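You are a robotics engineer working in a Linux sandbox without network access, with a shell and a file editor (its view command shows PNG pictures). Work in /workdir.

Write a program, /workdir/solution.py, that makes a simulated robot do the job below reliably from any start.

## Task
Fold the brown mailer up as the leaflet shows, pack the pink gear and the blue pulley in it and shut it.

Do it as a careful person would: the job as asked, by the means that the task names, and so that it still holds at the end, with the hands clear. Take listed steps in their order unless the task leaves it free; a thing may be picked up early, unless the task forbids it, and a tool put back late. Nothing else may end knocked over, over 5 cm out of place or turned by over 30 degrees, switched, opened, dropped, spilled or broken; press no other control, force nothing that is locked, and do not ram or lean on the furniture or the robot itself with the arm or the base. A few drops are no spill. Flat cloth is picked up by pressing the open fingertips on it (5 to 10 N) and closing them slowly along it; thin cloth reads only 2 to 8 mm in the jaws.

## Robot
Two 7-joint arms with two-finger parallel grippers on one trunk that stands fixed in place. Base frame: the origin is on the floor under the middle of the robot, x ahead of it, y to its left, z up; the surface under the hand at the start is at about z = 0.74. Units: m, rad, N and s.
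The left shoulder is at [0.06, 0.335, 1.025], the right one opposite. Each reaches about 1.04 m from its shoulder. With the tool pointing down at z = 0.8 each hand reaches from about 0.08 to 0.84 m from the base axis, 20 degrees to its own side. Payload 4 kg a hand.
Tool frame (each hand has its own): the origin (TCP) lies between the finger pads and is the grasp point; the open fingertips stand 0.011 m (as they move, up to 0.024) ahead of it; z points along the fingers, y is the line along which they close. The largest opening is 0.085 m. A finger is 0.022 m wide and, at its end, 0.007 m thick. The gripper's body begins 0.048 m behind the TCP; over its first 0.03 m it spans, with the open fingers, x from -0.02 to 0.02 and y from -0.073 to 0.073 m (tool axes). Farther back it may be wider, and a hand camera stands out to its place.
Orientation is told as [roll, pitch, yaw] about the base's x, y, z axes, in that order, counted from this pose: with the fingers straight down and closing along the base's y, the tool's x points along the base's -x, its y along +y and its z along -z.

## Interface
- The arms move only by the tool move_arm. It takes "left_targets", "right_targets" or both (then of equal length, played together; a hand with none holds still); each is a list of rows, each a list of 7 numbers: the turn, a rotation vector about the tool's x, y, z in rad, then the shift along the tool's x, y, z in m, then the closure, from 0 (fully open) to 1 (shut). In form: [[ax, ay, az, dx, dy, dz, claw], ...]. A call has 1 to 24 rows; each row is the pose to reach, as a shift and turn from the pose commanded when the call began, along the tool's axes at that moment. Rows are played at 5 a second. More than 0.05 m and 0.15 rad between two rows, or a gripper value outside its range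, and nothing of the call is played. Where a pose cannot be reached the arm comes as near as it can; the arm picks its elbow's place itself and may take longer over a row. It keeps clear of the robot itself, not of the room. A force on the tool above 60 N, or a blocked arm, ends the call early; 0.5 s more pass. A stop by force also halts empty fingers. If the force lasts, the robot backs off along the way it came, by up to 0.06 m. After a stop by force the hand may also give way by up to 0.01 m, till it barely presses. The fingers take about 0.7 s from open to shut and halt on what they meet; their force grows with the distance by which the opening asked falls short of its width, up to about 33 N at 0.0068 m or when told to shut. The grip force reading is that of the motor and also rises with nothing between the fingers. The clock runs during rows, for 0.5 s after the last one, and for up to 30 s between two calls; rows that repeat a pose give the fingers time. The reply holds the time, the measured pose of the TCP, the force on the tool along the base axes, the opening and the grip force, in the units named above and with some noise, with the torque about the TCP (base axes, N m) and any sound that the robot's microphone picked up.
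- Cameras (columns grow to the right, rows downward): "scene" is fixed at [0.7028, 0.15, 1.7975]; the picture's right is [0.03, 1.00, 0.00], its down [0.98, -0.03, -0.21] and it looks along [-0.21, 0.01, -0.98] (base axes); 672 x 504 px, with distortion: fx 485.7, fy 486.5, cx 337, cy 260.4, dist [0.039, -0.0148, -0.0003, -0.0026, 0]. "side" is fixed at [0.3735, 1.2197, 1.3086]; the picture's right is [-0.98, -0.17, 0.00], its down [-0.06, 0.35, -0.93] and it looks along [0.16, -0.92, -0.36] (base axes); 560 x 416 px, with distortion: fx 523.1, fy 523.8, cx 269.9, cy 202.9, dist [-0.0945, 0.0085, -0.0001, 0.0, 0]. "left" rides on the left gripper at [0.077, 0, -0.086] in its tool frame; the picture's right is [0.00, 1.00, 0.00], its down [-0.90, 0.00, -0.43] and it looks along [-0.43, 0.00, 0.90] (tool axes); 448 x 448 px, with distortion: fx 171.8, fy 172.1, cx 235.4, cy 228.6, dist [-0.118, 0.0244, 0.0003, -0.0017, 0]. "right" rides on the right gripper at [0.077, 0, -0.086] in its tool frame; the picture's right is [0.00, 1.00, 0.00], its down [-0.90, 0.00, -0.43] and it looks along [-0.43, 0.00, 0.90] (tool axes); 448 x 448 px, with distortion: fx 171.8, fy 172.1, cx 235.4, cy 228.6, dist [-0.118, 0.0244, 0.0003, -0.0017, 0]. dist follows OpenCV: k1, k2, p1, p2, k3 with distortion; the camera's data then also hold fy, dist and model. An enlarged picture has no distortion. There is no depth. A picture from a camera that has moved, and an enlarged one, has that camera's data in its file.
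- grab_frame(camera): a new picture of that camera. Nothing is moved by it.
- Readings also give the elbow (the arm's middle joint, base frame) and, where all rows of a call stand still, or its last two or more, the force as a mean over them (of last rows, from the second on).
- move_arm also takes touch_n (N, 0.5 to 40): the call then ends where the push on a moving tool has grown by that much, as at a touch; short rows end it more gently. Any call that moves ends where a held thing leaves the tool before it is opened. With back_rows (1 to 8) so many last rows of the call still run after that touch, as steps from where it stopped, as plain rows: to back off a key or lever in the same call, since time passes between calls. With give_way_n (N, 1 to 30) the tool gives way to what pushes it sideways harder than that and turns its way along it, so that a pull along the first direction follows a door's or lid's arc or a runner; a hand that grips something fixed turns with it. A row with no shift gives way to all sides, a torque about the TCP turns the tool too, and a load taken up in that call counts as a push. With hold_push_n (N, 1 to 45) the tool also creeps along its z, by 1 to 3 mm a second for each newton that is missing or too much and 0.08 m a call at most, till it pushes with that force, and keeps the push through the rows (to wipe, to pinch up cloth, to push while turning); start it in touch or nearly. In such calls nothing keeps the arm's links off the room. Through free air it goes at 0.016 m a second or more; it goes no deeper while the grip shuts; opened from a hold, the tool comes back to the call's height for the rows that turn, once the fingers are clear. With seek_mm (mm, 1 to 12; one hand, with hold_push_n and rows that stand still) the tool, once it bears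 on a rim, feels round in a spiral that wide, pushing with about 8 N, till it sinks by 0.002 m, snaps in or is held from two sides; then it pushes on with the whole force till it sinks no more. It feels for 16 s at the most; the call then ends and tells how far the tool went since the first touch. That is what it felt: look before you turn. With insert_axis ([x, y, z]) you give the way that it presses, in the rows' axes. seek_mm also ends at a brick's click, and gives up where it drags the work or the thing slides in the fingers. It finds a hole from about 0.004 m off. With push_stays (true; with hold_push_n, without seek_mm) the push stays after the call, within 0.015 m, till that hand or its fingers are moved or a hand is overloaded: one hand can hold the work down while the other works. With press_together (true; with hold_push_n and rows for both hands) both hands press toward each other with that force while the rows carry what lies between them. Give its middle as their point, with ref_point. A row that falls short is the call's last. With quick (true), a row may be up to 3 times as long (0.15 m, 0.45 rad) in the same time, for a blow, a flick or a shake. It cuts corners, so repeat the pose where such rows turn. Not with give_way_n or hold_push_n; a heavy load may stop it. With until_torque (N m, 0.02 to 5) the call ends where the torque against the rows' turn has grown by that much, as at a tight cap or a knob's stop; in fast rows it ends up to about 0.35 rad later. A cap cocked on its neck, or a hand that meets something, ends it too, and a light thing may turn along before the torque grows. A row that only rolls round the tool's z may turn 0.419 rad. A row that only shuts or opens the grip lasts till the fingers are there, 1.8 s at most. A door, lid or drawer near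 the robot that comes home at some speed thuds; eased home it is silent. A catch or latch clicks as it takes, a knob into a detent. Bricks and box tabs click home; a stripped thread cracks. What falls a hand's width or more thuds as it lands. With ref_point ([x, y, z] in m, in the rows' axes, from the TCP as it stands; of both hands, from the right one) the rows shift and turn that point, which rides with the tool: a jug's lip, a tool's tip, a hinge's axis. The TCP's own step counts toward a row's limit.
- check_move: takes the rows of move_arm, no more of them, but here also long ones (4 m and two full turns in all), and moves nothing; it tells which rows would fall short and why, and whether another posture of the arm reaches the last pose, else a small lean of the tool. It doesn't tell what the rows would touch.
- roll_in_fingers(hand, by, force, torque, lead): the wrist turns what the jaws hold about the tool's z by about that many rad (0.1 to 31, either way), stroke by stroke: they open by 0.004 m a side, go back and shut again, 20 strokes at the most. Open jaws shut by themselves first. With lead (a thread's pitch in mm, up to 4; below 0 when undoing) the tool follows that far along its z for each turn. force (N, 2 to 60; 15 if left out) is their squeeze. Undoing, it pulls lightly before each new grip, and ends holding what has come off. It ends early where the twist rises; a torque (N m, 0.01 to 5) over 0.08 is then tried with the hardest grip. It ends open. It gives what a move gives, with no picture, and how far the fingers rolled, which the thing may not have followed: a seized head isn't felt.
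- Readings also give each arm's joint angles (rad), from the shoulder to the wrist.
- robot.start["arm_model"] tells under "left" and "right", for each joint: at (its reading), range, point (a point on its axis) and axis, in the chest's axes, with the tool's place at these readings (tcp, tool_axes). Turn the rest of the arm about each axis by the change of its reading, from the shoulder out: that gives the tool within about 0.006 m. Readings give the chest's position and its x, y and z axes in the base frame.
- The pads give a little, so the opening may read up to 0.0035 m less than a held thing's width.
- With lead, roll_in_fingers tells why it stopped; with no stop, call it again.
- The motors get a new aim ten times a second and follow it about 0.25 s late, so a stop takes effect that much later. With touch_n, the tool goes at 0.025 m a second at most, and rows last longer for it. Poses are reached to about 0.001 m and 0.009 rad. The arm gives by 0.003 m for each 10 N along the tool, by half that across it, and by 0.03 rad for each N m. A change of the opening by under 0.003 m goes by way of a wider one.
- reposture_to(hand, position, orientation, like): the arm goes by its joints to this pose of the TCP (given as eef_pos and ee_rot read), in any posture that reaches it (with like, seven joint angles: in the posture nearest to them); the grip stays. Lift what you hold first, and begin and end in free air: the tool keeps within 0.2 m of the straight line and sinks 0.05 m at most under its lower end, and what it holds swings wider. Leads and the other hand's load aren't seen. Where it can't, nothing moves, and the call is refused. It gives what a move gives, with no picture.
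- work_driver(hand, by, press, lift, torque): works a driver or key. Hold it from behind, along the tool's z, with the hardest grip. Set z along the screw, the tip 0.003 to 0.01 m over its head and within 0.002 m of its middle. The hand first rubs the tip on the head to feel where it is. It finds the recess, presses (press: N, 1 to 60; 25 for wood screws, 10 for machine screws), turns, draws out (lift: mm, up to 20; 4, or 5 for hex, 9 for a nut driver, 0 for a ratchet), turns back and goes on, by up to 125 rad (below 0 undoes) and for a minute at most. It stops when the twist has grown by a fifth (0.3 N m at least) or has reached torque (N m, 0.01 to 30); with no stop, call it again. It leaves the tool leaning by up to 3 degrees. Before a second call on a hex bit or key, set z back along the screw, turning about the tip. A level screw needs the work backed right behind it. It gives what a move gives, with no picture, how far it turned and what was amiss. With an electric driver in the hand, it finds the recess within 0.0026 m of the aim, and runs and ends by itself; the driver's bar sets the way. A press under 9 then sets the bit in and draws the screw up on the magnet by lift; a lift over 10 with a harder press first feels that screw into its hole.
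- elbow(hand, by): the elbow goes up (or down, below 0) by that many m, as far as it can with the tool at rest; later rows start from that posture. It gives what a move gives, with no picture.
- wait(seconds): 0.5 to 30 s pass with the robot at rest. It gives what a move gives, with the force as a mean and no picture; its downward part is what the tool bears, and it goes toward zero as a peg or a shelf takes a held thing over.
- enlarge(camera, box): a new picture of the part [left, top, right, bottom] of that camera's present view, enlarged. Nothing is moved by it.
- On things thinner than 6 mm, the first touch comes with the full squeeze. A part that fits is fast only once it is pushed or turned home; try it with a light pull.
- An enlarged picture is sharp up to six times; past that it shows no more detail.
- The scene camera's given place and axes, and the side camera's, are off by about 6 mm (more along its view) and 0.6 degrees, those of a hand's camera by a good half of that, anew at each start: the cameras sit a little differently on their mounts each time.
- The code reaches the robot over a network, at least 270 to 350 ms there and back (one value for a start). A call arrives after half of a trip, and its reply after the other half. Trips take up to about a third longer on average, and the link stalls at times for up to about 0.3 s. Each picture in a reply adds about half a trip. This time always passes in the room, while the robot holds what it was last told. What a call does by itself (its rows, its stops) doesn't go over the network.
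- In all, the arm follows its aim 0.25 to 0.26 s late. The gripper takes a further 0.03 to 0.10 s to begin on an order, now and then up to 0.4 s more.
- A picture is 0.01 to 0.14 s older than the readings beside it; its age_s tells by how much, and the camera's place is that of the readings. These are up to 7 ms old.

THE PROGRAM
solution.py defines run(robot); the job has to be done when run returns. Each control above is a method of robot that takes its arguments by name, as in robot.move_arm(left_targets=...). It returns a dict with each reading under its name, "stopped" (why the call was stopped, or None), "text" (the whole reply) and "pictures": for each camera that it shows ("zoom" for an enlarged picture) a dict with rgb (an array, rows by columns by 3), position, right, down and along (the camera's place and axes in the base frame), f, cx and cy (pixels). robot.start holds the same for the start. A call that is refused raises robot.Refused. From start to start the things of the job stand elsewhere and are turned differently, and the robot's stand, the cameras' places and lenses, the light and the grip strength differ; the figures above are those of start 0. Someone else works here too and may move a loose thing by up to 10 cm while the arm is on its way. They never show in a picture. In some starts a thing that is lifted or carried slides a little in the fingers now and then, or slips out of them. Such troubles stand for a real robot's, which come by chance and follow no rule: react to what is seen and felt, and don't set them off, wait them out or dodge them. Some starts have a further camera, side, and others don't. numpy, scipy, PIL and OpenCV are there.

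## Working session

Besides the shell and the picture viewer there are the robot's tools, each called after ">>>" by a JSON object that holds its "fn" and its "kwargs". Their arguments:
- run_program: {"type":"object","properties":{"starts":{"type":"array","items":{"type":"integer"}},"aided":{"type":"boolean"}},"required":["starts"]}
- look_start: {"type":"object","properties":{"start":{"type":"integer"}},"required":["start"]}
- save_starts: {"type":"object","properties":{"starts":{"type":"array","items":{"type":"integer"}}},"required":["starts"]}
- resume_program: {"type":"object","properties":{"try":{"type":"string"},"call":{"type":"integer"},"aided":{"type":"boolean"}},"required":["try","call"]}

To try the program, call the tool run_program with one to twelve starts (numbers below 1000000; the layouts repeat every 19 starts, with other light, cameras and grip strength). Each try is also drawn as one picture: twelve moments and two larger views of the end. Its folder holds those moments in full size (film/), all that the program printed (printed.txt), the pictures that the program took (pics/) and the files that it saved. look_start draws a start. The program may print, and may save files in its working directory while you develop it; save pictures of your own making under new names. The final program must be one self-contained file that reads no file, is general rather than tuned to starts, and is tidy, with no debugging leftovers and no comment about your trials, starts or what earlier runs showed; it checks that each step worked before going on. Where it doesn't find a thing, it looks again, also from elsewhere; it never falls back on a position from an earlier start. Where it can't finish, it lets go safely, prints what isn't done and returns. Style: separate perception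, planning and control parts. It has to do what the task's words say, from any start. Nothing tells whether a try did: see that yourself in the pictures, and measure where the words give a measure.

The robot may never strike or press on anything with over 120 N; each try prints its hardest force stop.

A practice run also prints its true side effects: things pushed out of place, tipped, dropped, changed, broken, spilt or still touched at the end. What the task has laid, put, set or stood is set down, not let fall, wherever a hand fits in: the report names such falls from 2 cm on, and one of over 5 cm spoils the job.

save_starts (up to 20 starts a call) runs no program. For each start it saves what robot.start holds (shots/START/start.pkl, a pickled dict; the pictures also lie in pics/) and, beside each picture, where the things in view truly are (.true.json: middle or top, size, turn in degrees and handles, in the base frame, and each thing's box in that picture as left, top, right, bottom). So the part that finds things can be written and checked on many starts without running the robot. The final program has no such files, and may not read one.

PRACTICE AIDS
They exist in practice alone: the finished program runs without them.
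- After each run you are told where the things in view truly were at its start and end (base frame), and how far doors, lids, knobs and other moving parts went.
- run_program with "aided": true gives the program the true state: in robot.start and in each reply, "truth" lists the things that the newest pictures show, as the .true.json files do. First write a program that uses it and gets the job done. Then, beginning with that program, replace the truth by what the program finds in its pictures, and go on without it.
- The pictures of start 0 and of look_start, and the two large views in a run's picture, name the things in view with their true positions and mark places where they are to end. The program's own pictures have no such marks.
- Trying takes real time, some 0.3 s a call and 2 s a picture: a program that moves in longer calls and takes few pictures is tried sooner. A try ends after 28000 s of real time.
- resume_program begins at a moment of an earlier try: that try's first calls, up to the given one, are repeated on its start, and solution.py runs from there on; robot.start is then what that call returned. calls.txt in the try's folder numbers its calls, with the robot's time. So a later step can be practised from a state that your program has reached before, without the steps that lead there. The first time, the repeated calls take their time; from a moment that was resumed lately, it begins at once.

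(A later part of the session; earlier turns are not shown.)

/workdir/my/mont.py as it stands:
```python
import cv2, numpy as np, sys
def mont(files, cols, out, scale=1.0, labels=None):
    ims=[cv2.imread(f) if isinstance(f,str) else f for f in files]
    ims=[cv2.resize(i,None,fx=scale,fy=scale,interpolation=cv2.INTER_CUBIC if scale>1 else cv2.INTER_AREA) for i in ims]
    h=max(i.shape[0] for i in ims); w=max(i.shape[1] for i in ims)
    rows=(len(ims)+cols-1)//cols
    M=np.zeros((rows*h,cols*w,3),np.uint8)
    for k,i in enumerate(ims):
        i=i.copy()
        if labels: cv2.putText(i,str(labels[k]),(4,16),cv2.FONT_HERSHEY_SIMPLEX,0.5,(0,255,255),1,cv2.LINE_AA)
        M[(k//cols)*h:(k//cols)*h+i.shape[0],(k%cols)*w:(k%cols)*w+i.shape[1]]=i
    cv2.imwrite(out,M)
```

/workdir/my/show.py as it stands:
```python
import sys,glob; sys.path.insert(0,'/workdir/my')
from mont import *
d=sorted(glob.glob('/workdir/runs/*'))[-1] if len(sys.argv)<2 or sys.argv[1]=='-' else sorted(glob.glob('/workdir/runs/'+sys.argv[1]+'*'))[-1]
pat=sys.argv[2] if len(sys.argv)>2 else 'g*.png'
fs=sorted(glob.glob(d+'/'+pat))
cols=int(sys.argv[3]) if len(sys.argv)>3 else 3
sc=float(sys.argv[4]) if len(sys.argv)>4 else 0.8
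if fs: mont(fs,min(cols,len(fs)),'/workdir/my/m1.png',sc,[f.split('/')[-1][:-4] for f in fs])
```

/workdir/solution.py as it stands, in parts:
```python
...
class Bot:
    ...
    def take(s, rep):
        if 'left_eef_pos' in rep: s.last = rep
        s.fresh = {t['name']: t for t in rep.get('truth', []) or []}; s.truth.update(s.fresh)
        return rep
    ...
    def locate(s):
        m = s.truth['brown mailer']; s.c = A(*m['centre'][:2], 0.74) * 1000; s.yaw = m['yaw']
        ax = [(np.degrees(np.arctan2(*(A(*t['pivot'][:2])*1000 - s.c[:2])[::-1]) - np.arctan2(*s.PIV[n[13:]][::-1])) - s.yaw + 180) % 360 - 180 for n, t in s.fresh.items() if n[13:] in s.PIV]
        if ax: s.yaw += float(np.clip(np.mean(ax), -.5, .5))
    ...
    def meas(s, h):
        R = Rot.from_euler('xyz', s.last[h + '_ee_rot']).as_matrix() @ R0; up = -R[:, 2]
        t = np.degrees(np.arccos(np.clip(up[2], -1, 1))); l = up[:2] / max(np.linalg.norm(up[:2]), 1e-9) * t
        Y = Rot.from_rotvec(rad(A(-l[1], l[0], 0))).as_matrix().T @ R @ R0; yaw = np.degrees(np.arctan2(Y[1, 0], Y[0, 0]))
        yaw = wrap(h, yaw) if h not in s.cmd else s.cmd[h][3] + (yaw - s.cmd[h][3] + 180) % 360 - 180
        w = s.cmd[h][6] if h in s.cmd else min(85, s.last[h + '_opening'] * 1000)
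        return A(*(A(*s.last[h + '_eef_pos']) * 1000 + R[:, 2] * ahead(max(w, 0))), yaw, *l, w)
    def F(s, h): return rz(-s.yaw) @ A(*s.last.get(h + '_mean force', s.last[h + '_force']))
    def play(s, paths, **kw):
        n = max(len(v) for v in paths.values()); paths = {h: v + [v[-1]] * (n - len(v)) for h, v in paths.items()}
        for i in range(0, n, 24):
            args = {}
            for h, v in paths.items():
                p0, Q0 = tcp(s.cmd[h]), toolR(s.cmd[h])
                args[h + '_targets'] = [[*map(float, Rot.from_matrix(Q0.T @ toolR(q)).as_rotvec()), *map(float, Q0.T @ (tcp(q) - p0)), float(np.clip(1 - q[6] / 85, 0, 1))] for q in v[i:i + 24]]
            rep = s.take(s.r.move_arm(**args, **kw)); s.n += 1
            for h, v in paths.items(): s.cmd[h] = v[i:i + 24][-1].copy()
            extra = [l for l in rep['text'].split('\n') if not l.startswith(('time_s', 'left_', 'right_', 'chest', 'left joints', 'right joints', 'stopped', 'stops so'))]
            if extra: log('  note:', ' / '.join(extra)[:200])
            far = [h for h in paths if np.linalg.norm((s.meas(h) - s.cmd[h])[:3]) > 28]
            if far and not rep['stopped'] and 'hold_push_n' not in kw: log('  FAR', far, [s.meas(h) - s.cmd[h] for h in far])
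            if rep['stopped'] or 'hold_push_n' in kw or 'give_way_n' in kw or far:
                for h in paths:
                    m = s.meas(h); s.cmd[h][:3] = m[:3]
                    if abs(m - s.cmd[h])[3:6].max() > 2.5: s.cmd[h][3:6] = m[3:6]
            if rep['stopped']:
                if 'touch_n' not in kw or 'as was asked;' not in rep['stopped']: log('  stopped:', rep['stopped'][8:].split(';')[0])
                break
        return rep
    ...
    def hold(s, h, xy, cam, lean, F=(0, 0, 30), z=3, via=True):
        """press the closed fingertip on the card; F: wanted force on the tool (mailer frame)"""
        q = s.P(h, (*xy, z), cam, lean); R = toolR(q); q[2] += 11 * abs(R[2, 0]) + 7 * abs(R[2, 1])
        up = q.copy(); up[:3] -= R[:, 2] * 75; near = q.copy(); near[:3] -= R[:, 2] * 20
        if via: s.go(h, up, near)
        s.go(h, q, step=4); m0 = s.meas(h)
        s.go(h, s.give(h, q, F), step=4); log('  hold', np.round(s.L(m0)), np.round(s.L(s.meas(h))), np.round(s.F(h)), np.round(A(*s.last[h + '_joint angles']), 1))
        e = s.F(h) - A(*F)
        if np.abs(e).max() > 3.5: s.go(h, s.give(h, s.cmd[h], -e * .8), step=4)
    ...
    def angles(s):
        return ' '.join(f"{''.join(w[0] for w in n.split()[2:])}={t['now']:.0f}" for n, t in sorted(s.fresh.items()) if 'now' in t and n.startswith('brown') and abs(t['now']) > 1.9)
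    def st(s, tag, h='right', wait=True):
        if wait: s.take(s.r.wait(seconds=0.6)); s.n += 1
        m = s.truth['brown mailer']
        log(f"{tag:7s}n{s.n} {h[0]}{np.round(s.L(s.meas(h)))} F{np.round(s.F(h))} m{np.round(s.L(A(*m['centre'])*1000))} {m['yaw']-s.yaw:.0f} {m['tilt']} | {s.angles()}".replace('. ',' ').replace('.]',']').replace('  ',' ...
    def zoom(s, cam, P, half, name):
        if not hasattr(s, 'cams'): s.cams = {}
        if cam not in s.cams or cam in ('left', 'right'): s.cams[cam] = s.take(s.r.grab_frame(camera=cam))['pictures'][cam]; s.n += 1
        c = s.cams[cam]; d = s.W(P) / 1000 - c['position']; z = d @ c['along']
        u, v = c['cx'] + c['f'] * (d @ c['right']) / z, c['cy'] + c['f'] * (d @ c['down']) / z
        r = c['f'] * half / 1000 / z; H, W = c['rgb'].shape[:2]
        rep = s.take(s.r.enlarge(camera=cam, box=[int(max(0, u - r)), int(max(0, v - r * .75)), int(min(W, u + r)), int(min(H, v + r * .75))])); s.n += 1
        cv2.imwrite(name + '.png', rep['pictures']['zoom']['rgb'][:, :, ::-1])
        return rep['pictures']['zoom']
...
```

View /workdir/runs/002_start1/leaf_all.png

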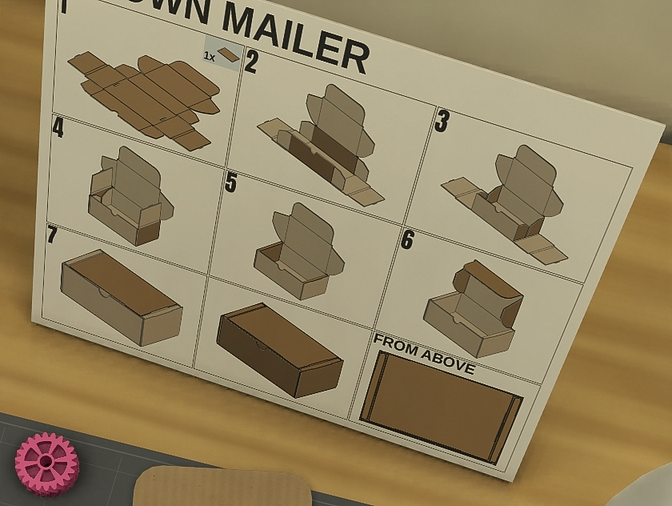

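View /workdir/runs/002_start1/blank.png

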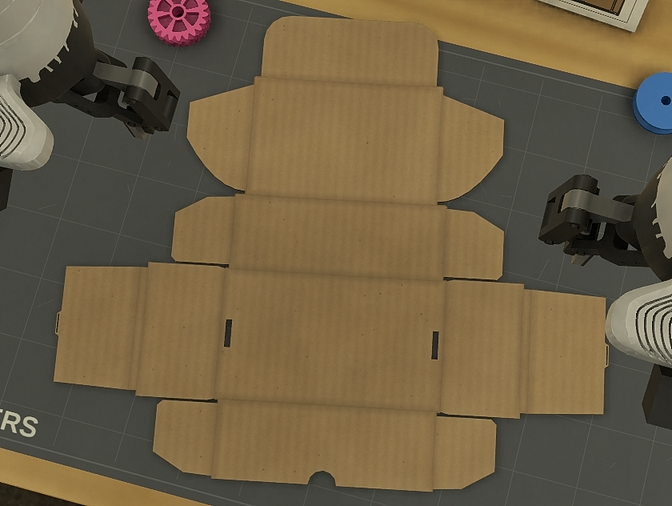

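View /workdir/runs/031_start2/film.png

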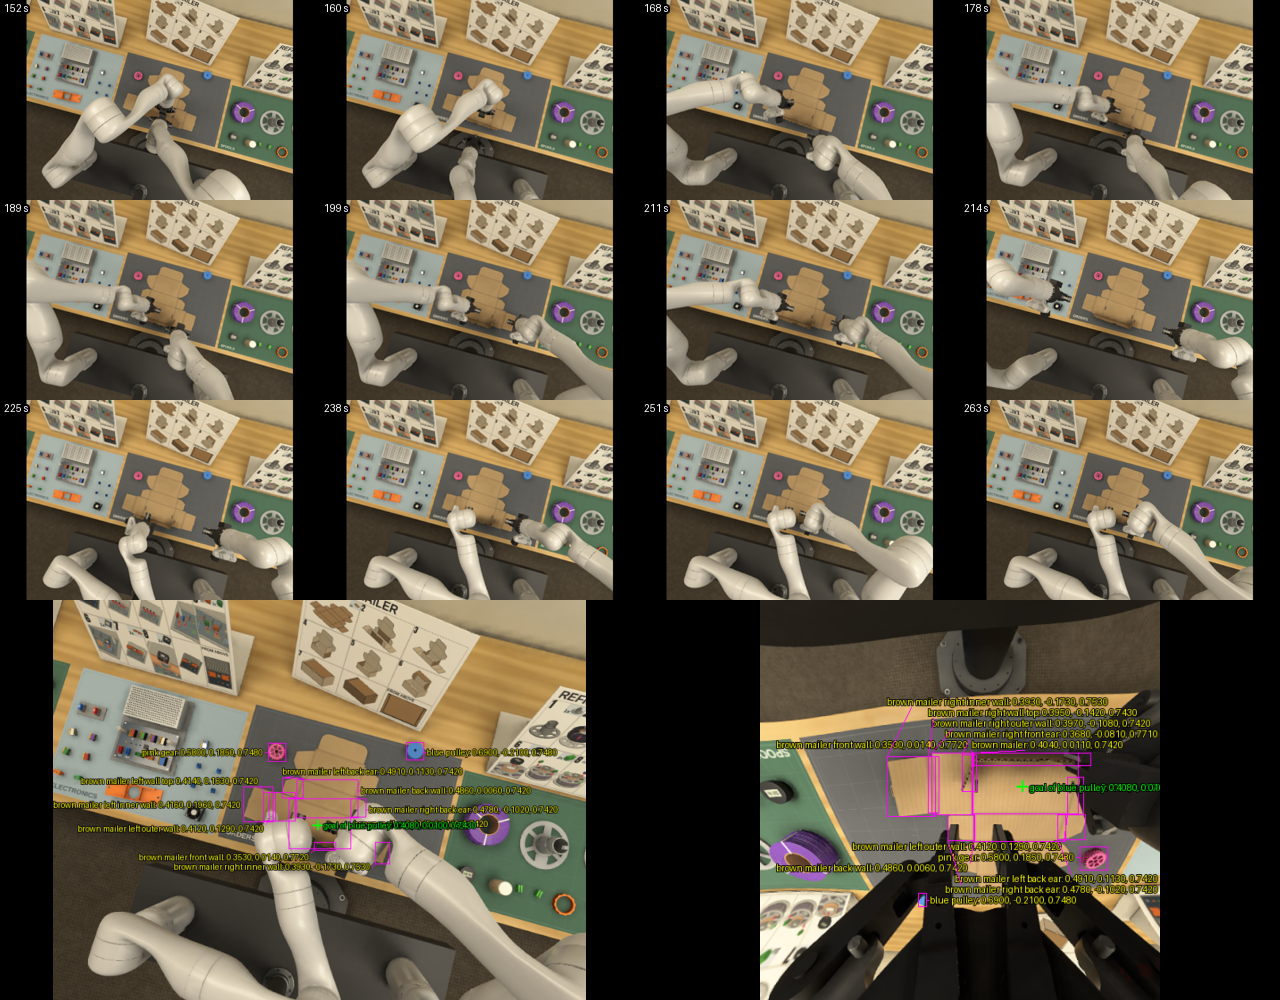

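```bash
cd /workdir; cat > my/lib3.py <<'EOF'
import numpy as np, cv2
from scipy.spatial.transform import Rotation as Rot
np.set_printoptions(precision=1, suppress=True, linewidth=160)
rad = np.radians
def vec(*a): return np.array(a, float)
def unit(v): v = np.asarray(v, float); return v / np.linalg.norm(v)
def cos(a): return np.cos(rad(a))
def sin(a): return np.sin(rad(a))
EX, EY, EZ = np.eye(3)
DOWN = np.diag([-1.0, 1.0, -1.0])
def log(*a):
    with open('log.txt', 'a') as f: print(*a, file=f)
def fm(v, d=0): return '[' + ' '.join(f'{x:.{d}f}'.replace('-0', '0') if abs(x) < .5 and d == 0 else f'{x:.{d}f}' for x in v) + ']'
class Frame:
    def __init__(s, R=np.eye(3), t=(0, 0, 0), w=None): s.R = np.array(R, float); s.t = np.array(t, float); s.w = w
    def __mul__(s, o): return Frame(s.R @ o.R, s.R @ o.t + s.t, o.w)
    def __call__(s, p): return np.asarray(p, float) @ s.R.T + s.t
    def inv(s): return Frame(s.R.T, -s.R.T @ s.t)
    def moved(s, d): return Frame(s.R, s.t + d, s.w)
    def backed(s, d): return s.moved(-s.R[:, 2] * d)
    def opened(s, w): return Frame(s.R, s.t, w)
def shift(*t): return Frame(t=t)
def turn(axis, deg, about=(0, 0, 0)):
    R = Rot.from_rotvec(unit(axis) * rad(deg)).as_matrix(); return Frame(R, np.asarray(about, float) - R @ np.asarray(about, float))
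def aim(tip, back, cam, w=0, at=(0, 0, 0)):
    z = -unit(back); x = unit(np.asarray(cam, float) - z * (z @ cam)); R = np.column_stack([x, np.cross(z, x), z])
    return Frame(R, np.asarray(tip, float) - R @ np.asarray(at, float), w)
def blend(a, b, k):
    r = Rot.from_matrix(b.R @ a.R.T).as_rotvec()
    return Frame(Rot.from_rotvec(r * k).as_matrix() @ a.R, a.t + (b.t - a.t) * k, a.w + (b.w - a.w) * k)
def angle(a, b): return np.degrees(Rot.from_matrix(b.R @ a.R.T).magnitude())
def ahead(w): return np.sqrt(57.5**2 - (max(w, 0) / 2 - 5.7)**2) - 33.5
def tcp(q): return (q.t - q.R[:, 2] * ahead(q.w)) / 1000
def front(a): return turn(EX, -a, (0, -51.5, 1.5))
def back(a): return turn(EX, a, (0, 51.5, 1.5))
def lid(a): return turn(EX, a, (0, 112.5, 1.5))
def tuck(a): return turn(EX, a, (0, 212.1, 1.5))
def side(s, a, X=88.2): return turn(EY, -s * a, (s * X, 0, 1.5))
L, R = 'left', 'right'
HAND = {1: R, -1: L}
class Bot:
    def __init__(s, robot):
        s.r = robot; s.last = robot.start; s.truth = {}; s.cmd = {}; s.n = 0; s.M = Frame(); s.cams = {}
        s.take(robot.start)
        for h in (L, R):
            w = min(85, s.last[h + '_opening'] * 1000); s.cmd[h] = Frame(w=0 if w < 12 else w); s.cmd[h] = s.meas(h)
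    def take(s, rep):
        if 'left_eef_pos' in rep: s.last = rep
        s.fresh = {t['name']: t for t in rep.get('truth', []) or []}; s.truth.update(s.fresh)
        return rep
    def locate(s):
        m = s.truth['brown mailer']; c = vec(*m['centre'][:2], 0.74) * 1000; yaw = m['yaw']
        s.M = shift(*c) * turn(EZ, yaw); s.yaw = yaw
    def meas(s, h):
        Q = Rot.from_euler('xyz', s.last[h + '_ee_rot']).as_matrix() @ DOWN; w = s.cmd[h].w
        return Frame(Q, vec(*s.last[h + '_eef_pos']) * 1000 + Q[:, 2] * ahead(w), w)
    def F(s, h): return s.M.R.T @ vec(*s.last.get(h + '_mean force', s.last[h + '_force']))
    def play(s, paths, **kw):
        n = max(len(v) for v in paths.values()); paths = {h: v + [v[-1]] * (n - len(v)) for h, v in paths.items()}
        for i in range(0, n, 24):
            args = {}
            for h, v in paths.items():
                p0, Q0 = tcp(s.cmd[h]), s.cmd[h].R
                args[h + '_targets'] = [[*map(float, Rot.from_matrix(Q0.T @ q.R).as_rotvec()), *map(float, Q0.T @ (tcp(q) - p0)), float(np.clip(1 - q.w / 85, 0, 1))] for q in v[i:i + 24]]
            rep = s.take(s.r.move_arm(**args, **kw)); s.n += 1
            for h, v in paths.items(): s.cmd[h] = v[i:i + 24][-1]
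            extra = [l for l in rep['text'].split('\n') if not l.startswith(('time_s', 'left_', 'right_', 'chest', 'left joints', 'right joints', 'stopped', 'stops so'))]
            if extra: log('  note:', ' / '.join(extra)[:200])
            far = [h for h in paths if np.linalg.norm(s.meas(h).t - s.cmd[h].t) > 28 or angle(s.meas(h), s.cmd[h]) > 8]
            if far and not rep['stopped'] and 'hold_push_n' not in kw: log('  FAR', far, [(fm(s.meas(h).t - s.cmd[h].t), round(angle(s.meas(h), s.cmd[h]))) for h in far], [fm(s.last[h + '_joint angles'], 1) for h in far])
            if rep['stopped'] or 'hold_push_n' in kw or 'give_way_n' in kw or far:
                for h in paths: s.cmd[h] = s.meas(h)
            if rep['stopped']:
                if 'touch_n' not in kw or 'as was asked;' not in rep['stopped']: log('  stopped:', rep['stopped'][:150])
                break
        return rep
    def path(s, ways, step=35, spin=7.5):
        """ways: hand -> waypoints in the box frame; equally long lists are kept in step"""
        n = max(len(v) for v in ways.values()); ways = {h: [s.M * q for q in v] + [s.M * v[-1]] * (n - len(v)) for h, v in ways.items()}
        out = {h: [] for h in ways}; at = {h: s.cmd[h] for h in ways}
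        for i in range(n):
            k = max(int(np.ceil(max(1, np.linalg.norm(v[i].t - at[h].t) / step, angle(v[i], at[h]) / spin, abs(v[i].w - at[h].w) / 25) - 1e-6)) for h, v in ways.items())
            for h, v in ways.items(): out[h] += [blend(at[h], v[i], j / k) for j in range(1, k + 1)]; at[h] = v[i]
        return out
    def go(s, h, *way, step=35, spin=7.5, **kw): return s.play(s.path({h: way}, step, spin), **kw)
    def both(s, left, right, step=35, spin=7.5, **kw): return s.play(s.path({L: left, R: right}, step, spin), **kw)
    def at(s, h): return s.M.inv() * s.cmd[h]
    def now(s, h): return s.M.inv() * s.meas(h)
    def grip(s, h, w):
        q = s.cmd[h]; s.play({h: [Frame(q.R, q.t + q.R[:, 2] * (ahead(w) - ahead(q.w)), w)]}); return s.last[h + '_opening'] * 1000
    def give(s, h, q, F):
        u = (s.M * q).t - vec(60, 335 if h == L else -335, 0); u[2] = 0; u = s.M.R.T @ unit(u)
        return q.moved(-(np.diag([.72, .72, .52]) + .17 * (np.outer(u, EZ) + np.outer(EZ, u))) @ vec(*F))
    def hold(s, h, xy, back, cam, F=(0, 0, 30), z=3):
        q = aim((*xy, z), back, cam); q = q.moved(EZ * (11 * abs(q.R[2, 0]) + 7 * abs(q.R[2, 1])))
        s.go(h, q.backed(75), q.backed(20)); s.go(h, q, step=4); s.go(h, s.give(h, q, F), step=4)
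        e = s.F(h) - vec(*F)
        if np.abs(e).max() > 3.5: s.go(h, s.give(h, s.at(h), -e * .8), step=4)
    def lift(s, h, d=80):
        q = Frame(s.at(h).R, s.now(h).t + EZ * 4, s.cmd[h].w); s.go(h, q, step=6); s.go(h, q.backed(d))
    def wait(s, t): s.take(s.r.wait(seconds=t)); s.n += 1
    def see(s, name=None, cam='scene', P=(0, 40, 20), half=300):
        c = s.zoom(cam, P, half, name or 'last'); s.locate(); return c
    def ang(s, n): return s.truth['brown mailer ' + n]['now']
    def angles(s):
        return ' '.join(f"{''.join(w[0] for w in n.split()[2:])}={t['now']:.0f}" for n, t in sorted(s.fresh.items()) if 'now' in t and n.startswith('brown') and abs(t['now']) > 1.9)
    def st(s, tag, h=R, j=False):
        m = s.truth['brown mailer']; hs = h if isinstance(h, tuple) else (h,)
        log(f"{tag:7s}n{s.n} " + ' '.join(f"{h[0]}{fm(s.now(h).t)} F{fm(s.F(h))} w{s.last[h + '_opening'] * 1000:.0f}" + (' j' + fm(s.last[h + '_joint angles'], 1) if j else '') for h in hs) + f" m{fm(s.M.inv()(vec(*m['centre']) * 1000))} {m['yaw'] - s.yaw:.0f} {m['tilt']} | {s.angles()}")
    def zoom(s, cam, P, half, name):
        if cam not in s.cams or cam in (L, R): s.cams[cam] = s.take(s.r.grab_frame(camera=cam))['pictures'][cam]; s.n += 1
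        c = s.cams[cam]; d = s.M(P) / 1000 - c['position']; z = d @ c['along']
        u, v = c['cx'] + c['f'] * (d @ c['right']) / z, c['cy'] + c['f'] * (d @ c['down']) / z
        r = c['f'] * half / 1000 / z; H, W = c['rgb'].shape[:2]
        rep = s.take(s.r.enlarge(camera=cam, box=[int(max(0, u - r)), int(max(0, v - r * .75)), int(min(W, u + r)), int(min(H, v + r * .75))])); s.n += 1
        cv2.imwrite(name + '.png', rep['pictures']['zoom']['rgb'][:, :, ::-1])
        return rep['pictures']['zoom']
def resync(b, hands):
    for h in hands:
        q = b.at(h); b.go(h, q.moved(EZ * 24), step=8); b.go(h, q.moved(EZ * 30), step=1.5); b.cmd[h] = b.meas(h)
def azim(a): return vec(cos(a), sin(a), 0)
def upright(b, h, p, yaw, w=0):
    """go to a vertical pose; yaw (0: camera toward the robot) is reached the way that the wrist allows"""
    s = 1 if h == L else -1; q = b.cmd[h]
    up = -q.R[:, 2]; ax = np.cross(up, EZ); Q = q.R if np.linalg.norm(ax) < 1e-6 else turn(ax, np.degrees(np.arccos(np.clip(up[2], -1, 1)))).R @ q.R
    y0 = s * ((s * np.degrees(np.arctan2(-Q[1, 0], -Q[0, 0])) + 45) % 360 - 45)
    goal = b.M(p); n = int(abs(yaw - y0) // 60) + 1; way = []
    for k in range(1, n + 1):
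        u = unit(up + (EZ - up) * k / n); Y = turn(EZ, y0 + (yaw - y0) * k / n).R @ DOWN; ax = np.cross(EZ, u)
        if np.linalg.norm(ax) > 1e-6: Y = turn(ax, np.degrees(np.arccos(np.clip(u[2], -1, 1)))).R @ Y
        way.append(b.M.inv() * Frame(Y, q.t + (goal - q.t) * k / n, q.w + (w - q.w) * k / n))
    return way
EOF
cat > my/e14.py <<'EOF'
def CL(X=-45, w=0, v=31): return aim((X, -51.5 - v, 1.5), -EY, -EX, w)
def BK(w=0, g=25): return aim((64, 51.5 + 33, 1.5), azim(g), EY, w)
def clamp(b, a):
    b.go(L, front(a) * CL(w=36, v=90)); b.go(L, front(a) * CL(w=36), step=10); b.go(L, front(a) * CL(), step=10)
def run(robot):
    b = Bot(robot); b.locate(); resync(b, [L]); b.lift(L)
    b.both(upright(b, L, (-120, -60, 200), 270), upright(b, R, (260, 60, 200), -150)); b.see('g0'); b.st('start', (L, R), True)
    a = b.ang('front wall'); clamp(b, a); b.st('clamp', L)
    goal = b.M.inv() * shift(450, 0, 740) * turn(EZ, -90)
    b.go(L, goal * front(a + 4) * CL(), step=10, spin=3); b.see(); b.st('moved', L)
    G = b.at(L); G = front(a + 4).inv() * G
    roll = lambda r: turn(EY, -r, (-130, 0, 2))
    b.go(L, *[roll(r) * front(a + 4 - r / 2) * G for r in (6, 12, 18)], spin=3); b.st('rolled', L)
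    log(fm(b.M.inv()(vec(*b.truth['brown mailer back wall']['centre']) * 1000)), fm(roll(18)((0, 82, 1.5))))
    b.go(R, (roll(18) * BK(40)).backed(110).moved(EZ * 40), (roll(18) * BK(40)).backed(85)); b.st('pre', R, True)
    b.go(R, (roll(18) * BK(40)).backed(2), step=10); b.st('in', R); b.zoom(R, (70, 80, 60), 90, 'g1')
    b.go(R, roll(18) * BK(), step=10); b.see(); b.M = shift(450, 0, 740) * turn(EZ, -90); b.yaw = -90; b.st('pinch', (L, R))
    for rs in ((15, 12), (9, 6), (3, 0)):
        b.both([roll(r) * front(a + 4 - r / 2) * G for r in rs], [roll(r) * back((18 - r) * 3.5) * BK() for r in rs], spin=4); b.st(f'r{rs[-1]}', (L, R))
    b.go(R, back(75) * BK(), back(85) * BK(), spin=4); b.st('a85', (L, R), True)
    b.grip(L, 30); b.go(L, b.at(L).backed(60), step=15); b.go(L, b.at(L).moved(vec(-190, 0, 60)))
    for al, F in ((100, 2), (115, 4), (125, 10), (133, 18), (140, 24)):
        b.go(R, b.give(R, back(al) * BK(), (0, -F * .2, F)), spin=4, step=5); b.st(f'a{al}', R, al == 140)
    b.wait(4); b.st('held', R); b.zoom('scene', (0, 0, 30), 200, 'g2')
    b.go(R, *[back(al) * BK() for al in (120, 100, 80)], spin=5); b.st('back', R)
    b.grip(R, 30); b.go(R, b.at(R).backed(90), step=15); b.see('g3'); b.st('free', R)
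EOF
cat my/lib3.py my/e14.py > solution.py; python3 -c "
import ast;ast.parse(open('solution.py').read())
exec(open('my/lib3.py').read()); print(ahead(0),ahead(85))"
```

```text
23.716780755299403 10.681557238286658
```

>>> {"fn": "resume_program", "kwargs": {"try": "021_start2", "call": 52, "aided": true}}

```text
start 2: the program ran to its end; ended at 222 s after 37 calls; force stops 0; side effects: none; picture: runs/032_start2/film.png
truly, at the start (base frame, m): brown mailer middle [0.406, 0.007, 0.741], turned -94.0 degrees; pink gear middle [0.58, 0.185, 0.748], turned -122.0 degrees; brown mailer inside top [0.41, 0.006, 0.743], turned -94.0 degrees; blue pulley middle [0.69, -0.21, 0.748], turned 51.0 degrees; brown mailer right inner wall middle [0.393, -0.179, 0.741], turned to -0.0 degrees (shut 90.0, open 0.0); brown mailer right wall top middle [0.395, -0.146, 0.741], turned to -0.0 degrees (shut 90.0, open 0.0); brown mailer right back ear middle [0.479, -0.106, 0.741], turned to 0.0 degrees (shut 90.0, open 0.0); brown mailer right outer wall middle [0.398, -0.112, 0.741], turned to -0.0 degrees (shut 90.0, open 0.0); brown mailer right lid wing middle [0.561, -0.104, 0.741], turned to 0.0 degrees (shut 90.0, open 0.0); refill coil middle [0.53, -0.455, 0.761], turned -90.0 degrees; brown mailer left inner wall middle [0.419, 0.192, 0.741], turned to -0.0 degrees (shut 90.0, open 0.0); brown mailer left wall top middle [0.417, 0.159, 0.741], turned to -0.0 degrees (shut 90.0, open 0.0); brown mailer left back ear middle [0.494, 0.108, 0.741], turned to 0.0 degrees (shut 90.0, open 0.0); humidity meter middle [0.38, -0.44, 0.748], turned -90.0 degrees; heat sink middle [0.48, 0.335, 0.746], turned -93.0 degrees; brown mailer left outer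 wall middle [0.414, 0.125, 0.741], turned to -0.0 degrees (shut 90.0, open 0.0)
truly, at the end (base frame, m): brown mailer middle [0.451, 0.0, 0.741], turned -90.0 degrees; pink gear middle [0.58, 0.185, 0.748], turned -122.0 degrees; brown mailer inside top [0.455, 0.0, 0.743], turned -90.0 degrees; blue pulley middle [0.69, -0.21, 0.748], turned 51.0 degrees; brown mailer right lid wing middle [0.526, -0.1, 0.85], turned to 0.0 degrees (shut 90.0, open 0.0); brown mailer right back ear middle [0.509, -0.108, 0.77], turned to -0.1 degrees (shut 90.0, open 0.0); brown mailer right wall top middle [0.451, -0.153, 0.742], turned to 1.1 degrees (shut 90.0, open 0.0); brown mailer right inner wall middle [0.45, -0.186, 0.743], turned to -0.0 degrees (shut 90.0, open 0.0); brown mailer right outer wall middle [0.451, -0.119, 0.742], turned to 0.7 degrees (shut 90.0, open 0.0); brown mailer right front ear middle [0.393, -0.107, 0.77], turned to -0.3 degrees (shut 90.0, open 0.0); brown mailer lid middle [0.527, 0.0, 0.85], turned to -0.1 degrees (shut 90.0, open 0.0); brown mailer back wall middle [0.509, 0.0, 0.771], turned to 77.5 degrees (shut 90.0, open 0.0); brown mailer left inner wall middle [0.452, 0.186, 0.743], turned to 0.8 degrees (shut 90.0, open 0.0); brown mailer left front ear middle [0.394, 0.108, 0.77], turned to -0.4 degrees (shut 90.0, open 0.0); brown mailer tuck flap middle [0.543, -0.001, 0.925], turned to 0.0 degrees (shut 90.0, open 0.0); heat sink middle [0.42, 0.335, 0.746], turned -85.0 degrees
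truly, parts that move: brown mailer right inner wall turns from 90 (shut) to 0 (open) degrees: -0 at the start, -0 to -0 on the way, -0 at the end; brown mailer right wall top turns from 90 (shut) to 0 (open) degrees: -0 at the start, -0 to 5.3 on the way, 1.1 at the end; brown mailer right back ear turns from 90 (shut) to 0 (open) degrees: 0 at the start, -2.9 to 0.6 on the way, -0.1 at the end; brown mailer right outer wall turns from 90 (shut) to 0 (open) degrees: -0 at the start, -3.9 to 1.4 on the way, 0.7 at the end; brown mailer right lid wing turns from 90 (shut) to 0 (open) degrees: 0 at the start, 0 to 0 on the way, 0 at the end; brown mailer left inner wall turns from 90 (shut) to 0 (open) degrees: -0 at the start, -0 to 4.6 on the way, 0.8 at the end; brown mailer left wall top turns from 90 (shut) to 0 (open) degrees: -0 at the start, -0 to 10.4 on the way, 1.3 at the end; brown mailer left back ear turns from 90 (shut) to 0 (open) degrees: 0 at the start, 0 to 1.4 on the way, 1.4 at the end
```

```bash
cd /workdir; cat runs/032_start2/log.txt; cat runs/032_start2/printed.txt | head -20
```

```text
start  n7 l[-120 -56 200] F[0 1 0] w0 j[1.0 0.2 0.4 1.9 -0.1 1.0 -2.0] r[261 65 200] F[0 0 -1] w0 j[0.3 0.3 0.2 1.8 -0.1 1.1 0.4] m[0 0 2] 0 0 | fw=79
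clamp  n10 l[-45 -57 32] F[-1 0 2] w3 m[-1 0 2] 0 0 | fw=79
moved  n12 l[-44 -55 33] F[-1 -1 3] w3 m[0 0 1] 0 0 | fw=83
rolled n13 l[-57 -59 59] F[1 -1 4] w3 m[-6 1 43] 0 17 | fw=74 liw=4 low=3 lwt=10
[-5 83 43] [-6 82 42]
pre    n14 r[127 120 87] F[0 1 0] w40 j[-0.2 1.4 -0.1 0.9 -0.9 1.8 0.7] m[-6 1 44] 0 17 | fw=74 liw=5 low=3 lwt=10
in     n15 r[55 85 63] F[0 -1 0] w40 m[-6 1 43] 0 17 | fw=74 low=3 lwt=10
pinch  n19 l[-59 -59 59] F[2 0 5] w3 r[52 85 62] F[1 0 0] w3 m[-8 1 43] 0 17 | fw=74 low=3 lwt=10
r12    n20 l[-52 -58 49] F[1 0 3] w3 r[56 82 54] F[-2 -1 2] w3 m[-3 0 29] 0 11 | bw=18 fw=79 low=3 lwt=6
r6     n21 l[-47 -57 41] F[1 -1 -1] w3 r[60 76 44] F[0 -0 2] w3 m[0 0 16] 0 6 | bw=40 fw=81 low=3
r0     n22 l[-43 -55 32] F[0 -1 1] w3 r[63 67 31] F[1 -1 2] w3 m[1 0 2] 0 0 | bw=62 fw=83
a85    n23 l[-43 -55 32] F[0 0 0] w3 j[1.0 0.6 0.3 2.0 -0.2 0.5 -2.1] r[64 55 34] F[-1 0 1] w3 j[-0.4 1.2 -0.5 1.8 -1.0 0.8 2.6] m[1 0 2] 0 0 | bw=84 fw=84
a100   n27 r[63 46 34] F[-1 1 3] w3 m[1 0 2] 0 0 | bw=100 fw=79
a115   n28 r[63 37 31] F[1 -1 4] w3 m[0 -1 2] 0 0 | bw=115 fw=79
a125   n29 r[63 32 28] F[-2 -1 8] w3 m[1 -1 2] 1 0 | bw=125 fw=79
a133   n30 r[64 29 25] F[0 2 17] w3 m[1 -1 1] 0 0 | bw=133 fw=79
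a140   n31 r[64 27 27] F[-5 5 39] w3 j[-0.9 1.8 -1.1 2.2 -0.2 -0.1 3.0] m[2 -1 3] 0 1 | bw=136 fw=79 rbe=-2 row=-4 rwt=5
held   n32 r[64 26 26] F[-2 5 39] w3 m[2 -3 3] 1 1 | bw=137 fw=79 rbe=-3 row=-4 rwt=5
back   n34 r[63 58 34] F[0 1 0] w3 m[0 1 4] 0 1 | bw=80 fw=79
free   n37 r[146 64 71] F[1 0 0] w30 m[0 0 1] 0 0 | bw=78
```

View /workdir/runs/032_start2/film.png

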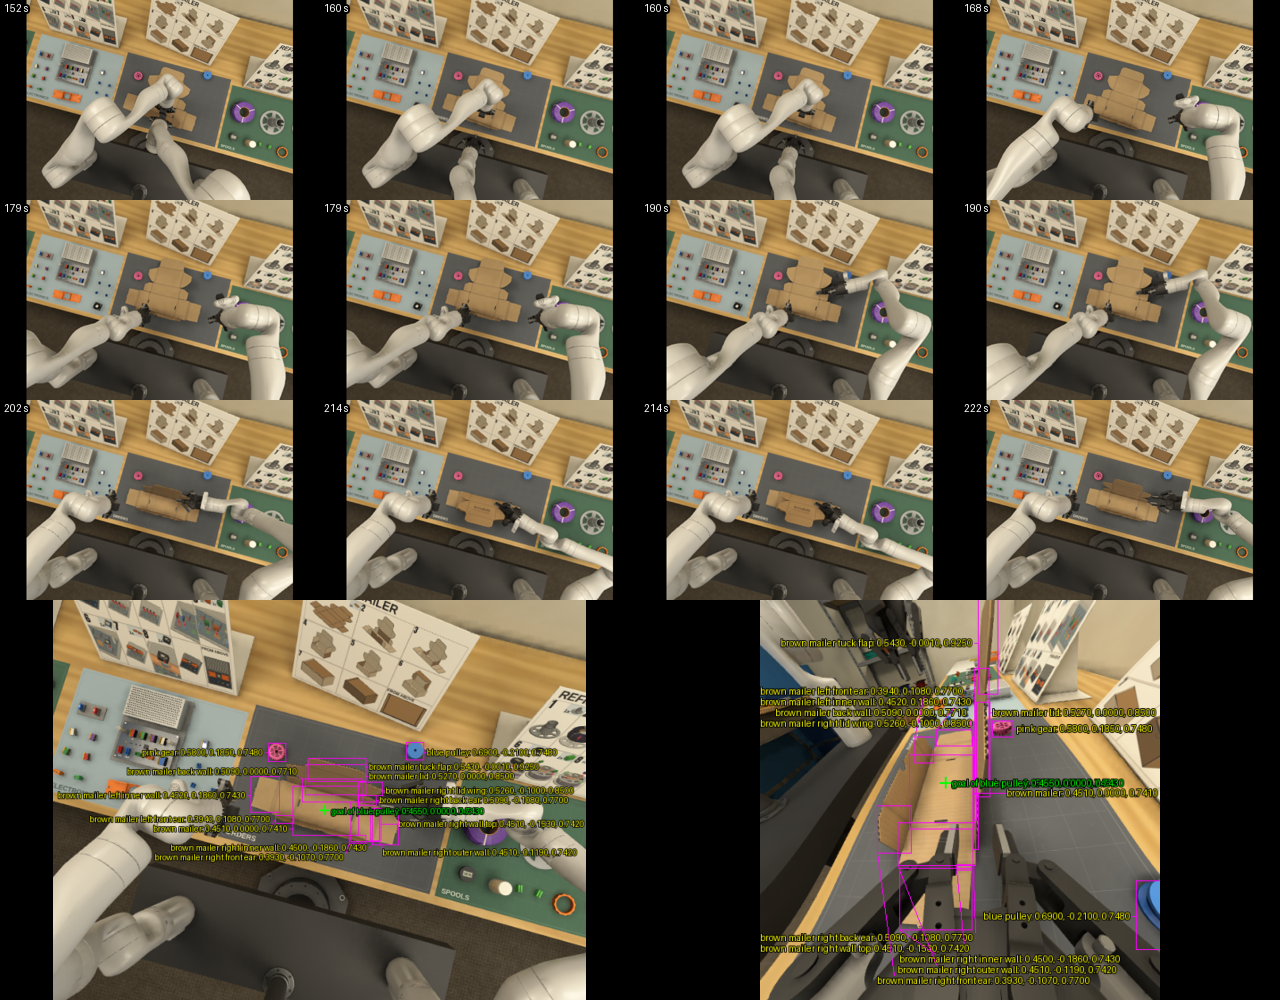

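```bash
cd /workdir; cat > my/s3.py <<'EOF'
def CL(X=-45, w=0, v=31): return aim((X, -51.5 - v, 1.5), -EY, EX * np.sign(X), w)
def BK(w=0, g=25): return aim((64, 51.5 + 33, 1.5), azim(g), EY, w)
def clamp(b, a, h=L, X=-45):
    b.go(h, front(a) * CL(X, w=36, v=90)); b.go(h, front(a) * CL(X, w=36), step=10); b.go(h, front(a) * CL(X), step=10)
def outward(s, lean): return vec(s * sin(lean), 0, cos(lean))
def ear(b, s, f, a, tops):
    h = HAND[s]; W = front(a) if f < 0 else back(a)
    def T(be, r=32, gap=1.5): return aim((W * side(s, be, 85))((s * (85 + r), f * 82, 1.5 - gap)), outward(s, 50), -EY, at=(11 * f, 13 * s, 0))
    b.go(h, T(0, gap=14).backed(75), T(0, gap=14)); b.go(h, *[T(x) for x in np.linspace(0, 100, 7)], step=10)
    for t in tops: b.go(h, T(t), step=4); b.st(f'ear{t}', h)
    b.wait(3); b.st('held', h)
    b.go(h, T(110), T(85), T(65, gap=6), T(65, gap=6).backed(85), step=15); b.st(' free', h)
def IN(s, w=0): return aim((s * 165, 0, 1.5), s * EX, -EY, w)
def chain(s, th, d): return side(s, th) * side(s, d / 2, 149.4) * side(s, d / 2, 156.1)
def raise_side(b, s, G):
    """G: the holder's pose on the level box"""
    h, o = HAND[s], HAND[-s]; roll = lambda r: turn(EY, -s * r, (-s * 130, 0, 2))
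    q = roll(10) * chain(s, 0, 10)
    b.both(*([[roll(10) * G], [(q * IN(s, 44)).backed(90)]][::s])); b.st('pre', h, True)
    b.go(h, (q * IN(s, 44)), step=10); b.go(h, q * IN(s), step=10); b.st('pinch', (L, R))
    b.both(*([[roll(5) * G, G], [roll(5) * chain(s, 10, 10) * IN(s), chain(s, 22, 8) * IN(s)]][::s]), spin=4); b.st('t22', (L, R))
    for t in (40, 60, 78, 91):
        b.go(h, chain(s, t - 8, 4) * IN(s), chain(s, t, 0) * IN(s), spin=4); b.st(f't{t}', h)
    b.wait(3); b.go(h, *[chain(s, t, 0) * IN(s) for t in (80, 66, 52)]); b.grip(h, 30); b.go(h, b.at(h).backed(80), step=20); b.st('free', h)
def roll_in(b, s):
    h = HAND[s]; T = lambda X, z, lean, w: aim((s * X, 0, z), outward(s, lean), -EY, w, at=(0, -s * w / 2, 0))
    b.go(h, T(235, 60, 50, 60), T(200, 42, 50, 60)); b.go(h, T(140, 42, 50, 60), step=12); b.st('x140', h)
    b.go(h, T(112, 42, 50, 60), step=8); b.st('x112', h)
    b.go(h, T(90.5, 42, 50, 60), step=6); b.st('x90', h)
    b.go(h, T(90.5, 42, 25, 52), spin=4); b.st('l25', h)
    b.go(h, T(90.5, 36, 0, 45), spin=4); b.st('l0', h); b.zoom(h, (s * 70, 0, 40), 90, 'g2')
    b.go(h, T(90.5, 30, 0, 34), T(90.5, 24, 0, 22), step=3); b.st('w22', h)
    b.go(h, T(90.3, 22, 0, 12), step=2); b.st('w12', h)
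    rep = b.go(h, T(85, 22, 0, 0), step=2); b.wait(1); b.st('w0', h)
    b.go(h, T(95, 22, 0, 20), step=2); b.st('open', h)
    b.go(h, T(95, 130, 0, 20)); b.st('away', h); b.zoom(h, (s * 70, 0, 40), 90, 'g3')
EOF
cat > my/e15.py <<'EOF'
def run(robot):
    b = Bot(robot); b.locate()
    b.both([aim((-100, -70, 150), EZ, -EX, 36)], [aim((260, -20, 160), outward(1, 50), -EY)]); b.see('g0', P=(100, 0, 30), half=150)
    a = 79; clamp(b, a); b.st('clamp', L)
    ear(b, 1, -1, a, (120, 135, 150)); ear(b, 1, 1, 78, (120, 130, 140))
    raise_side(b, 1, front(a) * CL()); b.zoom(R, (90, 0, 40), 110, 'g1')
    roll_in(b, 1)
    b.grip(L, 30); b.go(L, b.at(L).backed(70), step=15); b.see('g4', P=(60, 0, 30), half=150); b.st('end')
EOF
cat my/lib3.py my/s3.py my/e15.py > solution.py; tail -2 runs/032_start2/calls.txt | cut -c1-200
```

```text
88 221.4 s move_arm
89 221.7 s enlarge
```

>>> {"fn": "resume_program", "kwargs": {"try": "032_start2", "call": 89, "aided": true}}

```text
start 2: the program ran to its end; ended at 316 s after 53 calls; force stops 0; side effects: mailer right roll is still touched; mailer right inner is still touched; picture: runs/033_start2/film.png
truly, at the start (base frame, m): brown mailer middle [0.406, 0.007, 0.741], turned -94.0 degrees; pink gear middle [0.58, 0.185, 0.748], turned -122.0 degrees; brown mailer inside top [0.41, 0.006, 0.743], turned -94.0 degrees; blue pulley middle [0.69, -0.21, 0.748], turned 51.0 degrees; brown mailer right inner wall middle [0.393, -0.179, 0.741], turned to -0.0 degrees (shut 90.0, open 0.0); brown mailer right wall top middle [0.395, -0.146, 0.741], turned to -0.0 degrees (shut 90.0, open 0.0); brown mailer right back ear middle [0.479, -0.106, 0.741], turned to 0.0 degrees (shut 90.0, open 0.0);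 brown mailer right outer wall middle [0.398, -0.112, 0.741], turned to -0.0 degrees (shut 90.0, open 0.0); brown mailer right lid wing middle [0.561, -0.104, 0.741], turned to 0.0 degrees (shut 90.0, open 0.0); refill coil middle [0.53, -0.455, 0.761], turned -90.0 degrees; brown mailer left inner wall middle [0.419, 0.192, 0.741], turned to -0.0 degrees (shut 90.0, open 0.0); brown mailer left wall top middle [0.417, 0.159, 0.741], turned to -0.0 degrees (shut 90.0, open 0.0); brown mailer left back ear middle [0.494, 0.108, 0.741], turned to 0.0 degrees (shut 90.0, open 0.0); humidity meter middle [0.38, -0.44, 0.748], turned -90.0 degrees; heat sink middle [0.48, 0.335, 0.746], turned -93.0 degrees; brown mailer left outer wall middle [0.414, 0.125, 0.741], turned to -0.0 degrees (shut 90.0, open 0.0)
truly, at the end (base frame, m): brown mailer middle [0.455, 0.007, 0.798], turned -91.0 degrees; pink gear middle [0.58, 0.185, 0.748], turned -122.0 degrees; brown mailer inside top [0.459, 0.007, 0.799], turned -91.0 degrees; blue pulley middle [0.69, -0.21, 0.748], turned 51.0 degrees; brown mailer right wall top middle [0.451, -0.078, 0.888], turned to 48.4 degrees (shut 90.0, open 0.0); brown mailer right inner wall middle [0.45, -0.091, 0.916], turned to -74.2 degrees (shut 90.0, open 0.0); brown mailer right outer wall middle [0.453, -0.079, 0.855], turned to 68.5 degrees (shut 90.0, open 0.0); brown mailer right front ear middle [0.418, -0.06, 0.851], turned to 101.3 degrees (shut 90.0, open 0.0); brown mailer right back ear middle [0.498, -0.065, 0.861], turned to 84.5 degrees (shut 90.0, open 0.0); brown mailer front wall middle [0.397, 0.016, 0.823], turned to 79.5 degrees (shut 90.0, open 0.0); brown mailer right lid wing middle [0.554, -0.057, 0.926], turned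 to 0.0 degrees (shut 90.0, open 0.0); brown mailer left front ear middle [0.398, 0.118, 0.789], turned to -0.4 degrees (shut 90.0, open 0.0); brown mailer back wall middle [0.52, 0.016, 0.827], turned to 61.5 degrees (shut 90.0, open 0.0); brown mailer left outer wall middle [0.457, 0.121, 0.763], turned to 2.6 degrees (shut 90.0, open 0.0); brown mailer lid middle [0.555, 0.037, 0.896], turned to -0.1 degrees (shut 90.0, open 0.0); brown mailer left back ear middle [0.521, 0.117, 0.792], turned to -1.2 degrees (shut 90.0, open 0.0)
truly, parts that move: brown mailer right inner wall turns from 90 (shut) to 0 (open) degrees: -0 at the start, -140 to 4.9 on the way, -74.2 at the end; brown mailer right wall top turns from 90 (shut) to 0 (open) degrees: -0 at the start, -18.9 to 98.7 on the way, 48.4 at the end; brown mailer right back ear turns from 90 (shut) to 0 (open) degrees: 0 at the start, -2.9 to 147.5 on the way, 84.5 at the end; brown mailer right outer wall turns from 90 (shut) to 0 (open) degrees: -0 at the start, -3.9 to 100.4 on the way, 68.5 at the end; brown mailer right lid wing turns from 90 (shut) to 0 (open) degrees: 0 at the start, 0 to 0 on the way, 0 at the end; brown mailer left inner wall turns from 90 (shut) to 0 (open) degrees: -0 at the start, -0 to 4.6 on the way, 1.3 at the end; brown mailer left wall top turns from 90 (shut) to 0 (open) degrees: -0 at the start, -0 to 10.4 on the way, 3.3 at the end; brown mailer left back ear turns from 90 (shut) to 0 (open) degrees: 0 at the start, -1.4 to 1.4 on the way, -1.2 at the end
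```

```bash
cd /workdir; cat runs/033_start2/log.txt; cd runs/033_start2; python3 ../../my/show.py - 'g*.png' 3 0.7 2>&1 | tail -1; ls
```

```text
clamp  n6 l[-45 -57 32] F[-1 0 0] w3 m[0 1 2] 0 0 | bw=77 fw=79
ear120 n9 r[80 -40 27] F[4 2 0] w0 m[-2 0 2] 0 0 | bw=74 fw=79 rfe=135
ear135 n10 r[72 -44 27] F[2 3 1] w0 m[0 -1 2] -1 0 | bw=74 fw=79 rfe=172
ear150 n11 r[69 -47 27] F[5 7 0] w0 m[0 -4 2] -1 0 | bw=74 fw=79 rfe=172
held   n12 r[69 -47 27] F[4 6 1] w0 m[0 -4 2] -2 0 | bw=74 fw=79 rfe=172
 free  n13 r[177 -43 82] F[-1 0 0] w0 m[0 1 2] 0 0 | bw=73 fw=78 rfe=101
ear120 n16 r[80 41 28] F[3 -1 1] w0 m[-3 2 2] 1 0 | bw=75 fw=79 rbe=111 rfe=101
ear130 n17 r[74 43 27] F[2 0 0] w0 m[-3 2 2] 1 0 | bw=69 fw=78 rbe=135 rfe=101
ear140 n18 r[70 47 26] F[1 -1 1] w0 m[-2 2 2] 1 0 | bw=62 fw=78 rbe=148 rfe=101
held   n19 r[70 47 27] F[1 -1 0] w0 m[-1 2 2] 1 0 | bw=60 fw=78 rbe=147 rfe=101
 free  n20 r[178 43 82] F[0 0 -1] w0 m[0 1 2] 0 0 | bw=60 fw=78 rbe=84 rfe=101
pre    n21 r[245 0 87] F[0 1 1] w44 j[-1.2 1.8 -1.5 1.8 0.6 1.0 2.9] m[-2 1 24] 0 10 | bw=60 fw=79 liw=3 low=3 lwt=4 rbe=84 rfe=101
pinch  n23 l[-52 -56 46] F[1 -1 1] w3 r[160 0 55] F[-1 0 -0] w3 m[-2 1 24] 0 10 | bw=60 fw=79 liw=3 low=3 lwt=4 rbe=84 rfe=101 riw=5 rwt=4
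t22    n24 l[-45 -57 32] F[0 1 1] w3 r[159 -1 32] F[0 -1 0] w3 m[0 1 2] 0 0 | bw=60 fw=79 rbe=84 rfe=101 riw=4 row=21 rwt=5
t40    n25 r[147 -1 51] F[1 0 0] w3 m[0 1 2] 0 0 | bw=60 fw=79 rbe=84 rfe=101 row=39
t60    n26 r[127 -1 68] F[2 0 0] w3 m[-1 1 2] 0 0 | bw=60 fw=79 rbe=84 rfe=101 row=59
t78    n27 r[105 -1 77] F[2 0 2] w3 m[-1 0 2] 0 0 | bw=60 fw=79 rbe=84 rfe=101 row=77
t91    n28 r[88 0 79] F[1 0 1] w3 m[0 1 2] 0 0 | bw=60 fw=79 rbe=90 rfe=101 row=90
free   n32 r[186 0 126] F[0 0 0] w30 m[0 1 2] 0 0 | bw=60 fw=79 rfe=101 row=48
x140   n36 r[121 0 65] F[-1 0 2] w60 m[0 1 2] 0 0 | bw=61 fw=79 rbe=84 rfe=101 row=43
x112   n37 r[95 1 67] F[4 1 5] w60 m[-4 1 2] 1 0 | bw=61 fw=79 rbe=84 rfe=101 riw=-23 row=73 rwt=-19
x90    n38 r[73 0 66] F[4 2 3] w60 m[-3 1 2] 1 0 | bw=61 fw=79 rbe=98 rfe=115 riw=-50 row=94 rwt=-18
l25    n39 r[70 1 57] F[8 1 10] w54 m[-5 1 2] 1 0 | bw=62 fw=79 rbe=109 rfe=151 riw=-47 row=99 rwt=-6
l0     n40 r[70 3 48] F[9 -1 24] w48 m[-7 1 1] 1 0 | bw=61 fw=78 rbe=114 rfe=155 riw=-99 row=100 rwt=65
w22    n43 r[77 4 42] F[5 -2 35] w42 m[-7 1 2] 2 0 | bw=61 fw=78 rbe=116 rfe=155 riw=-114 row=100 rwt=72
w12    n44 r[78 4 41] F[1 0 36] w42 m[-7 1 2] 2 0 | bw=61 fw=78 rbe=116 rfe=152 riw=-116 row=100 rwt=73
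w0     n46 r[80 4 39] F[0 1 32] w42 m[-6 1 2] 2 0 | bw=61 fw=79 rbe=116 rfe=150 riw=-140 row=99 rwt=99
open   n47 r[82 5 42] F[5 -1 38] w42 m[-3 2 2] 1 0 | bw=62 fw=78 rbe=112 rfe=152 riw=-107 row=100 rwt=64
  stopped: stopped in row 4 (right hand): the held thing left the tool; the commanded pose is now the measured one
away   n48 r[89 -1 125] F[1 -2 0] w40 m[6 5 51] -1 19 | bw=62 fw=80 low=3 lwt=7 rbe=85 rfe=101 riw=-75 row=80 rwt=37
end    n53 r[96 -4 131] F[-1 1 0] w40 m[0 0 58] 0 18 | bw=62 fw=80 low=3 rbe=84 rfe=101 riw=-74 row=69 rwt=48
calls.txt
film
film.png
g0.png
g1.png
g2.png
g3.png
g4.png
log.txt
pics
printed.txt
solution.py
```

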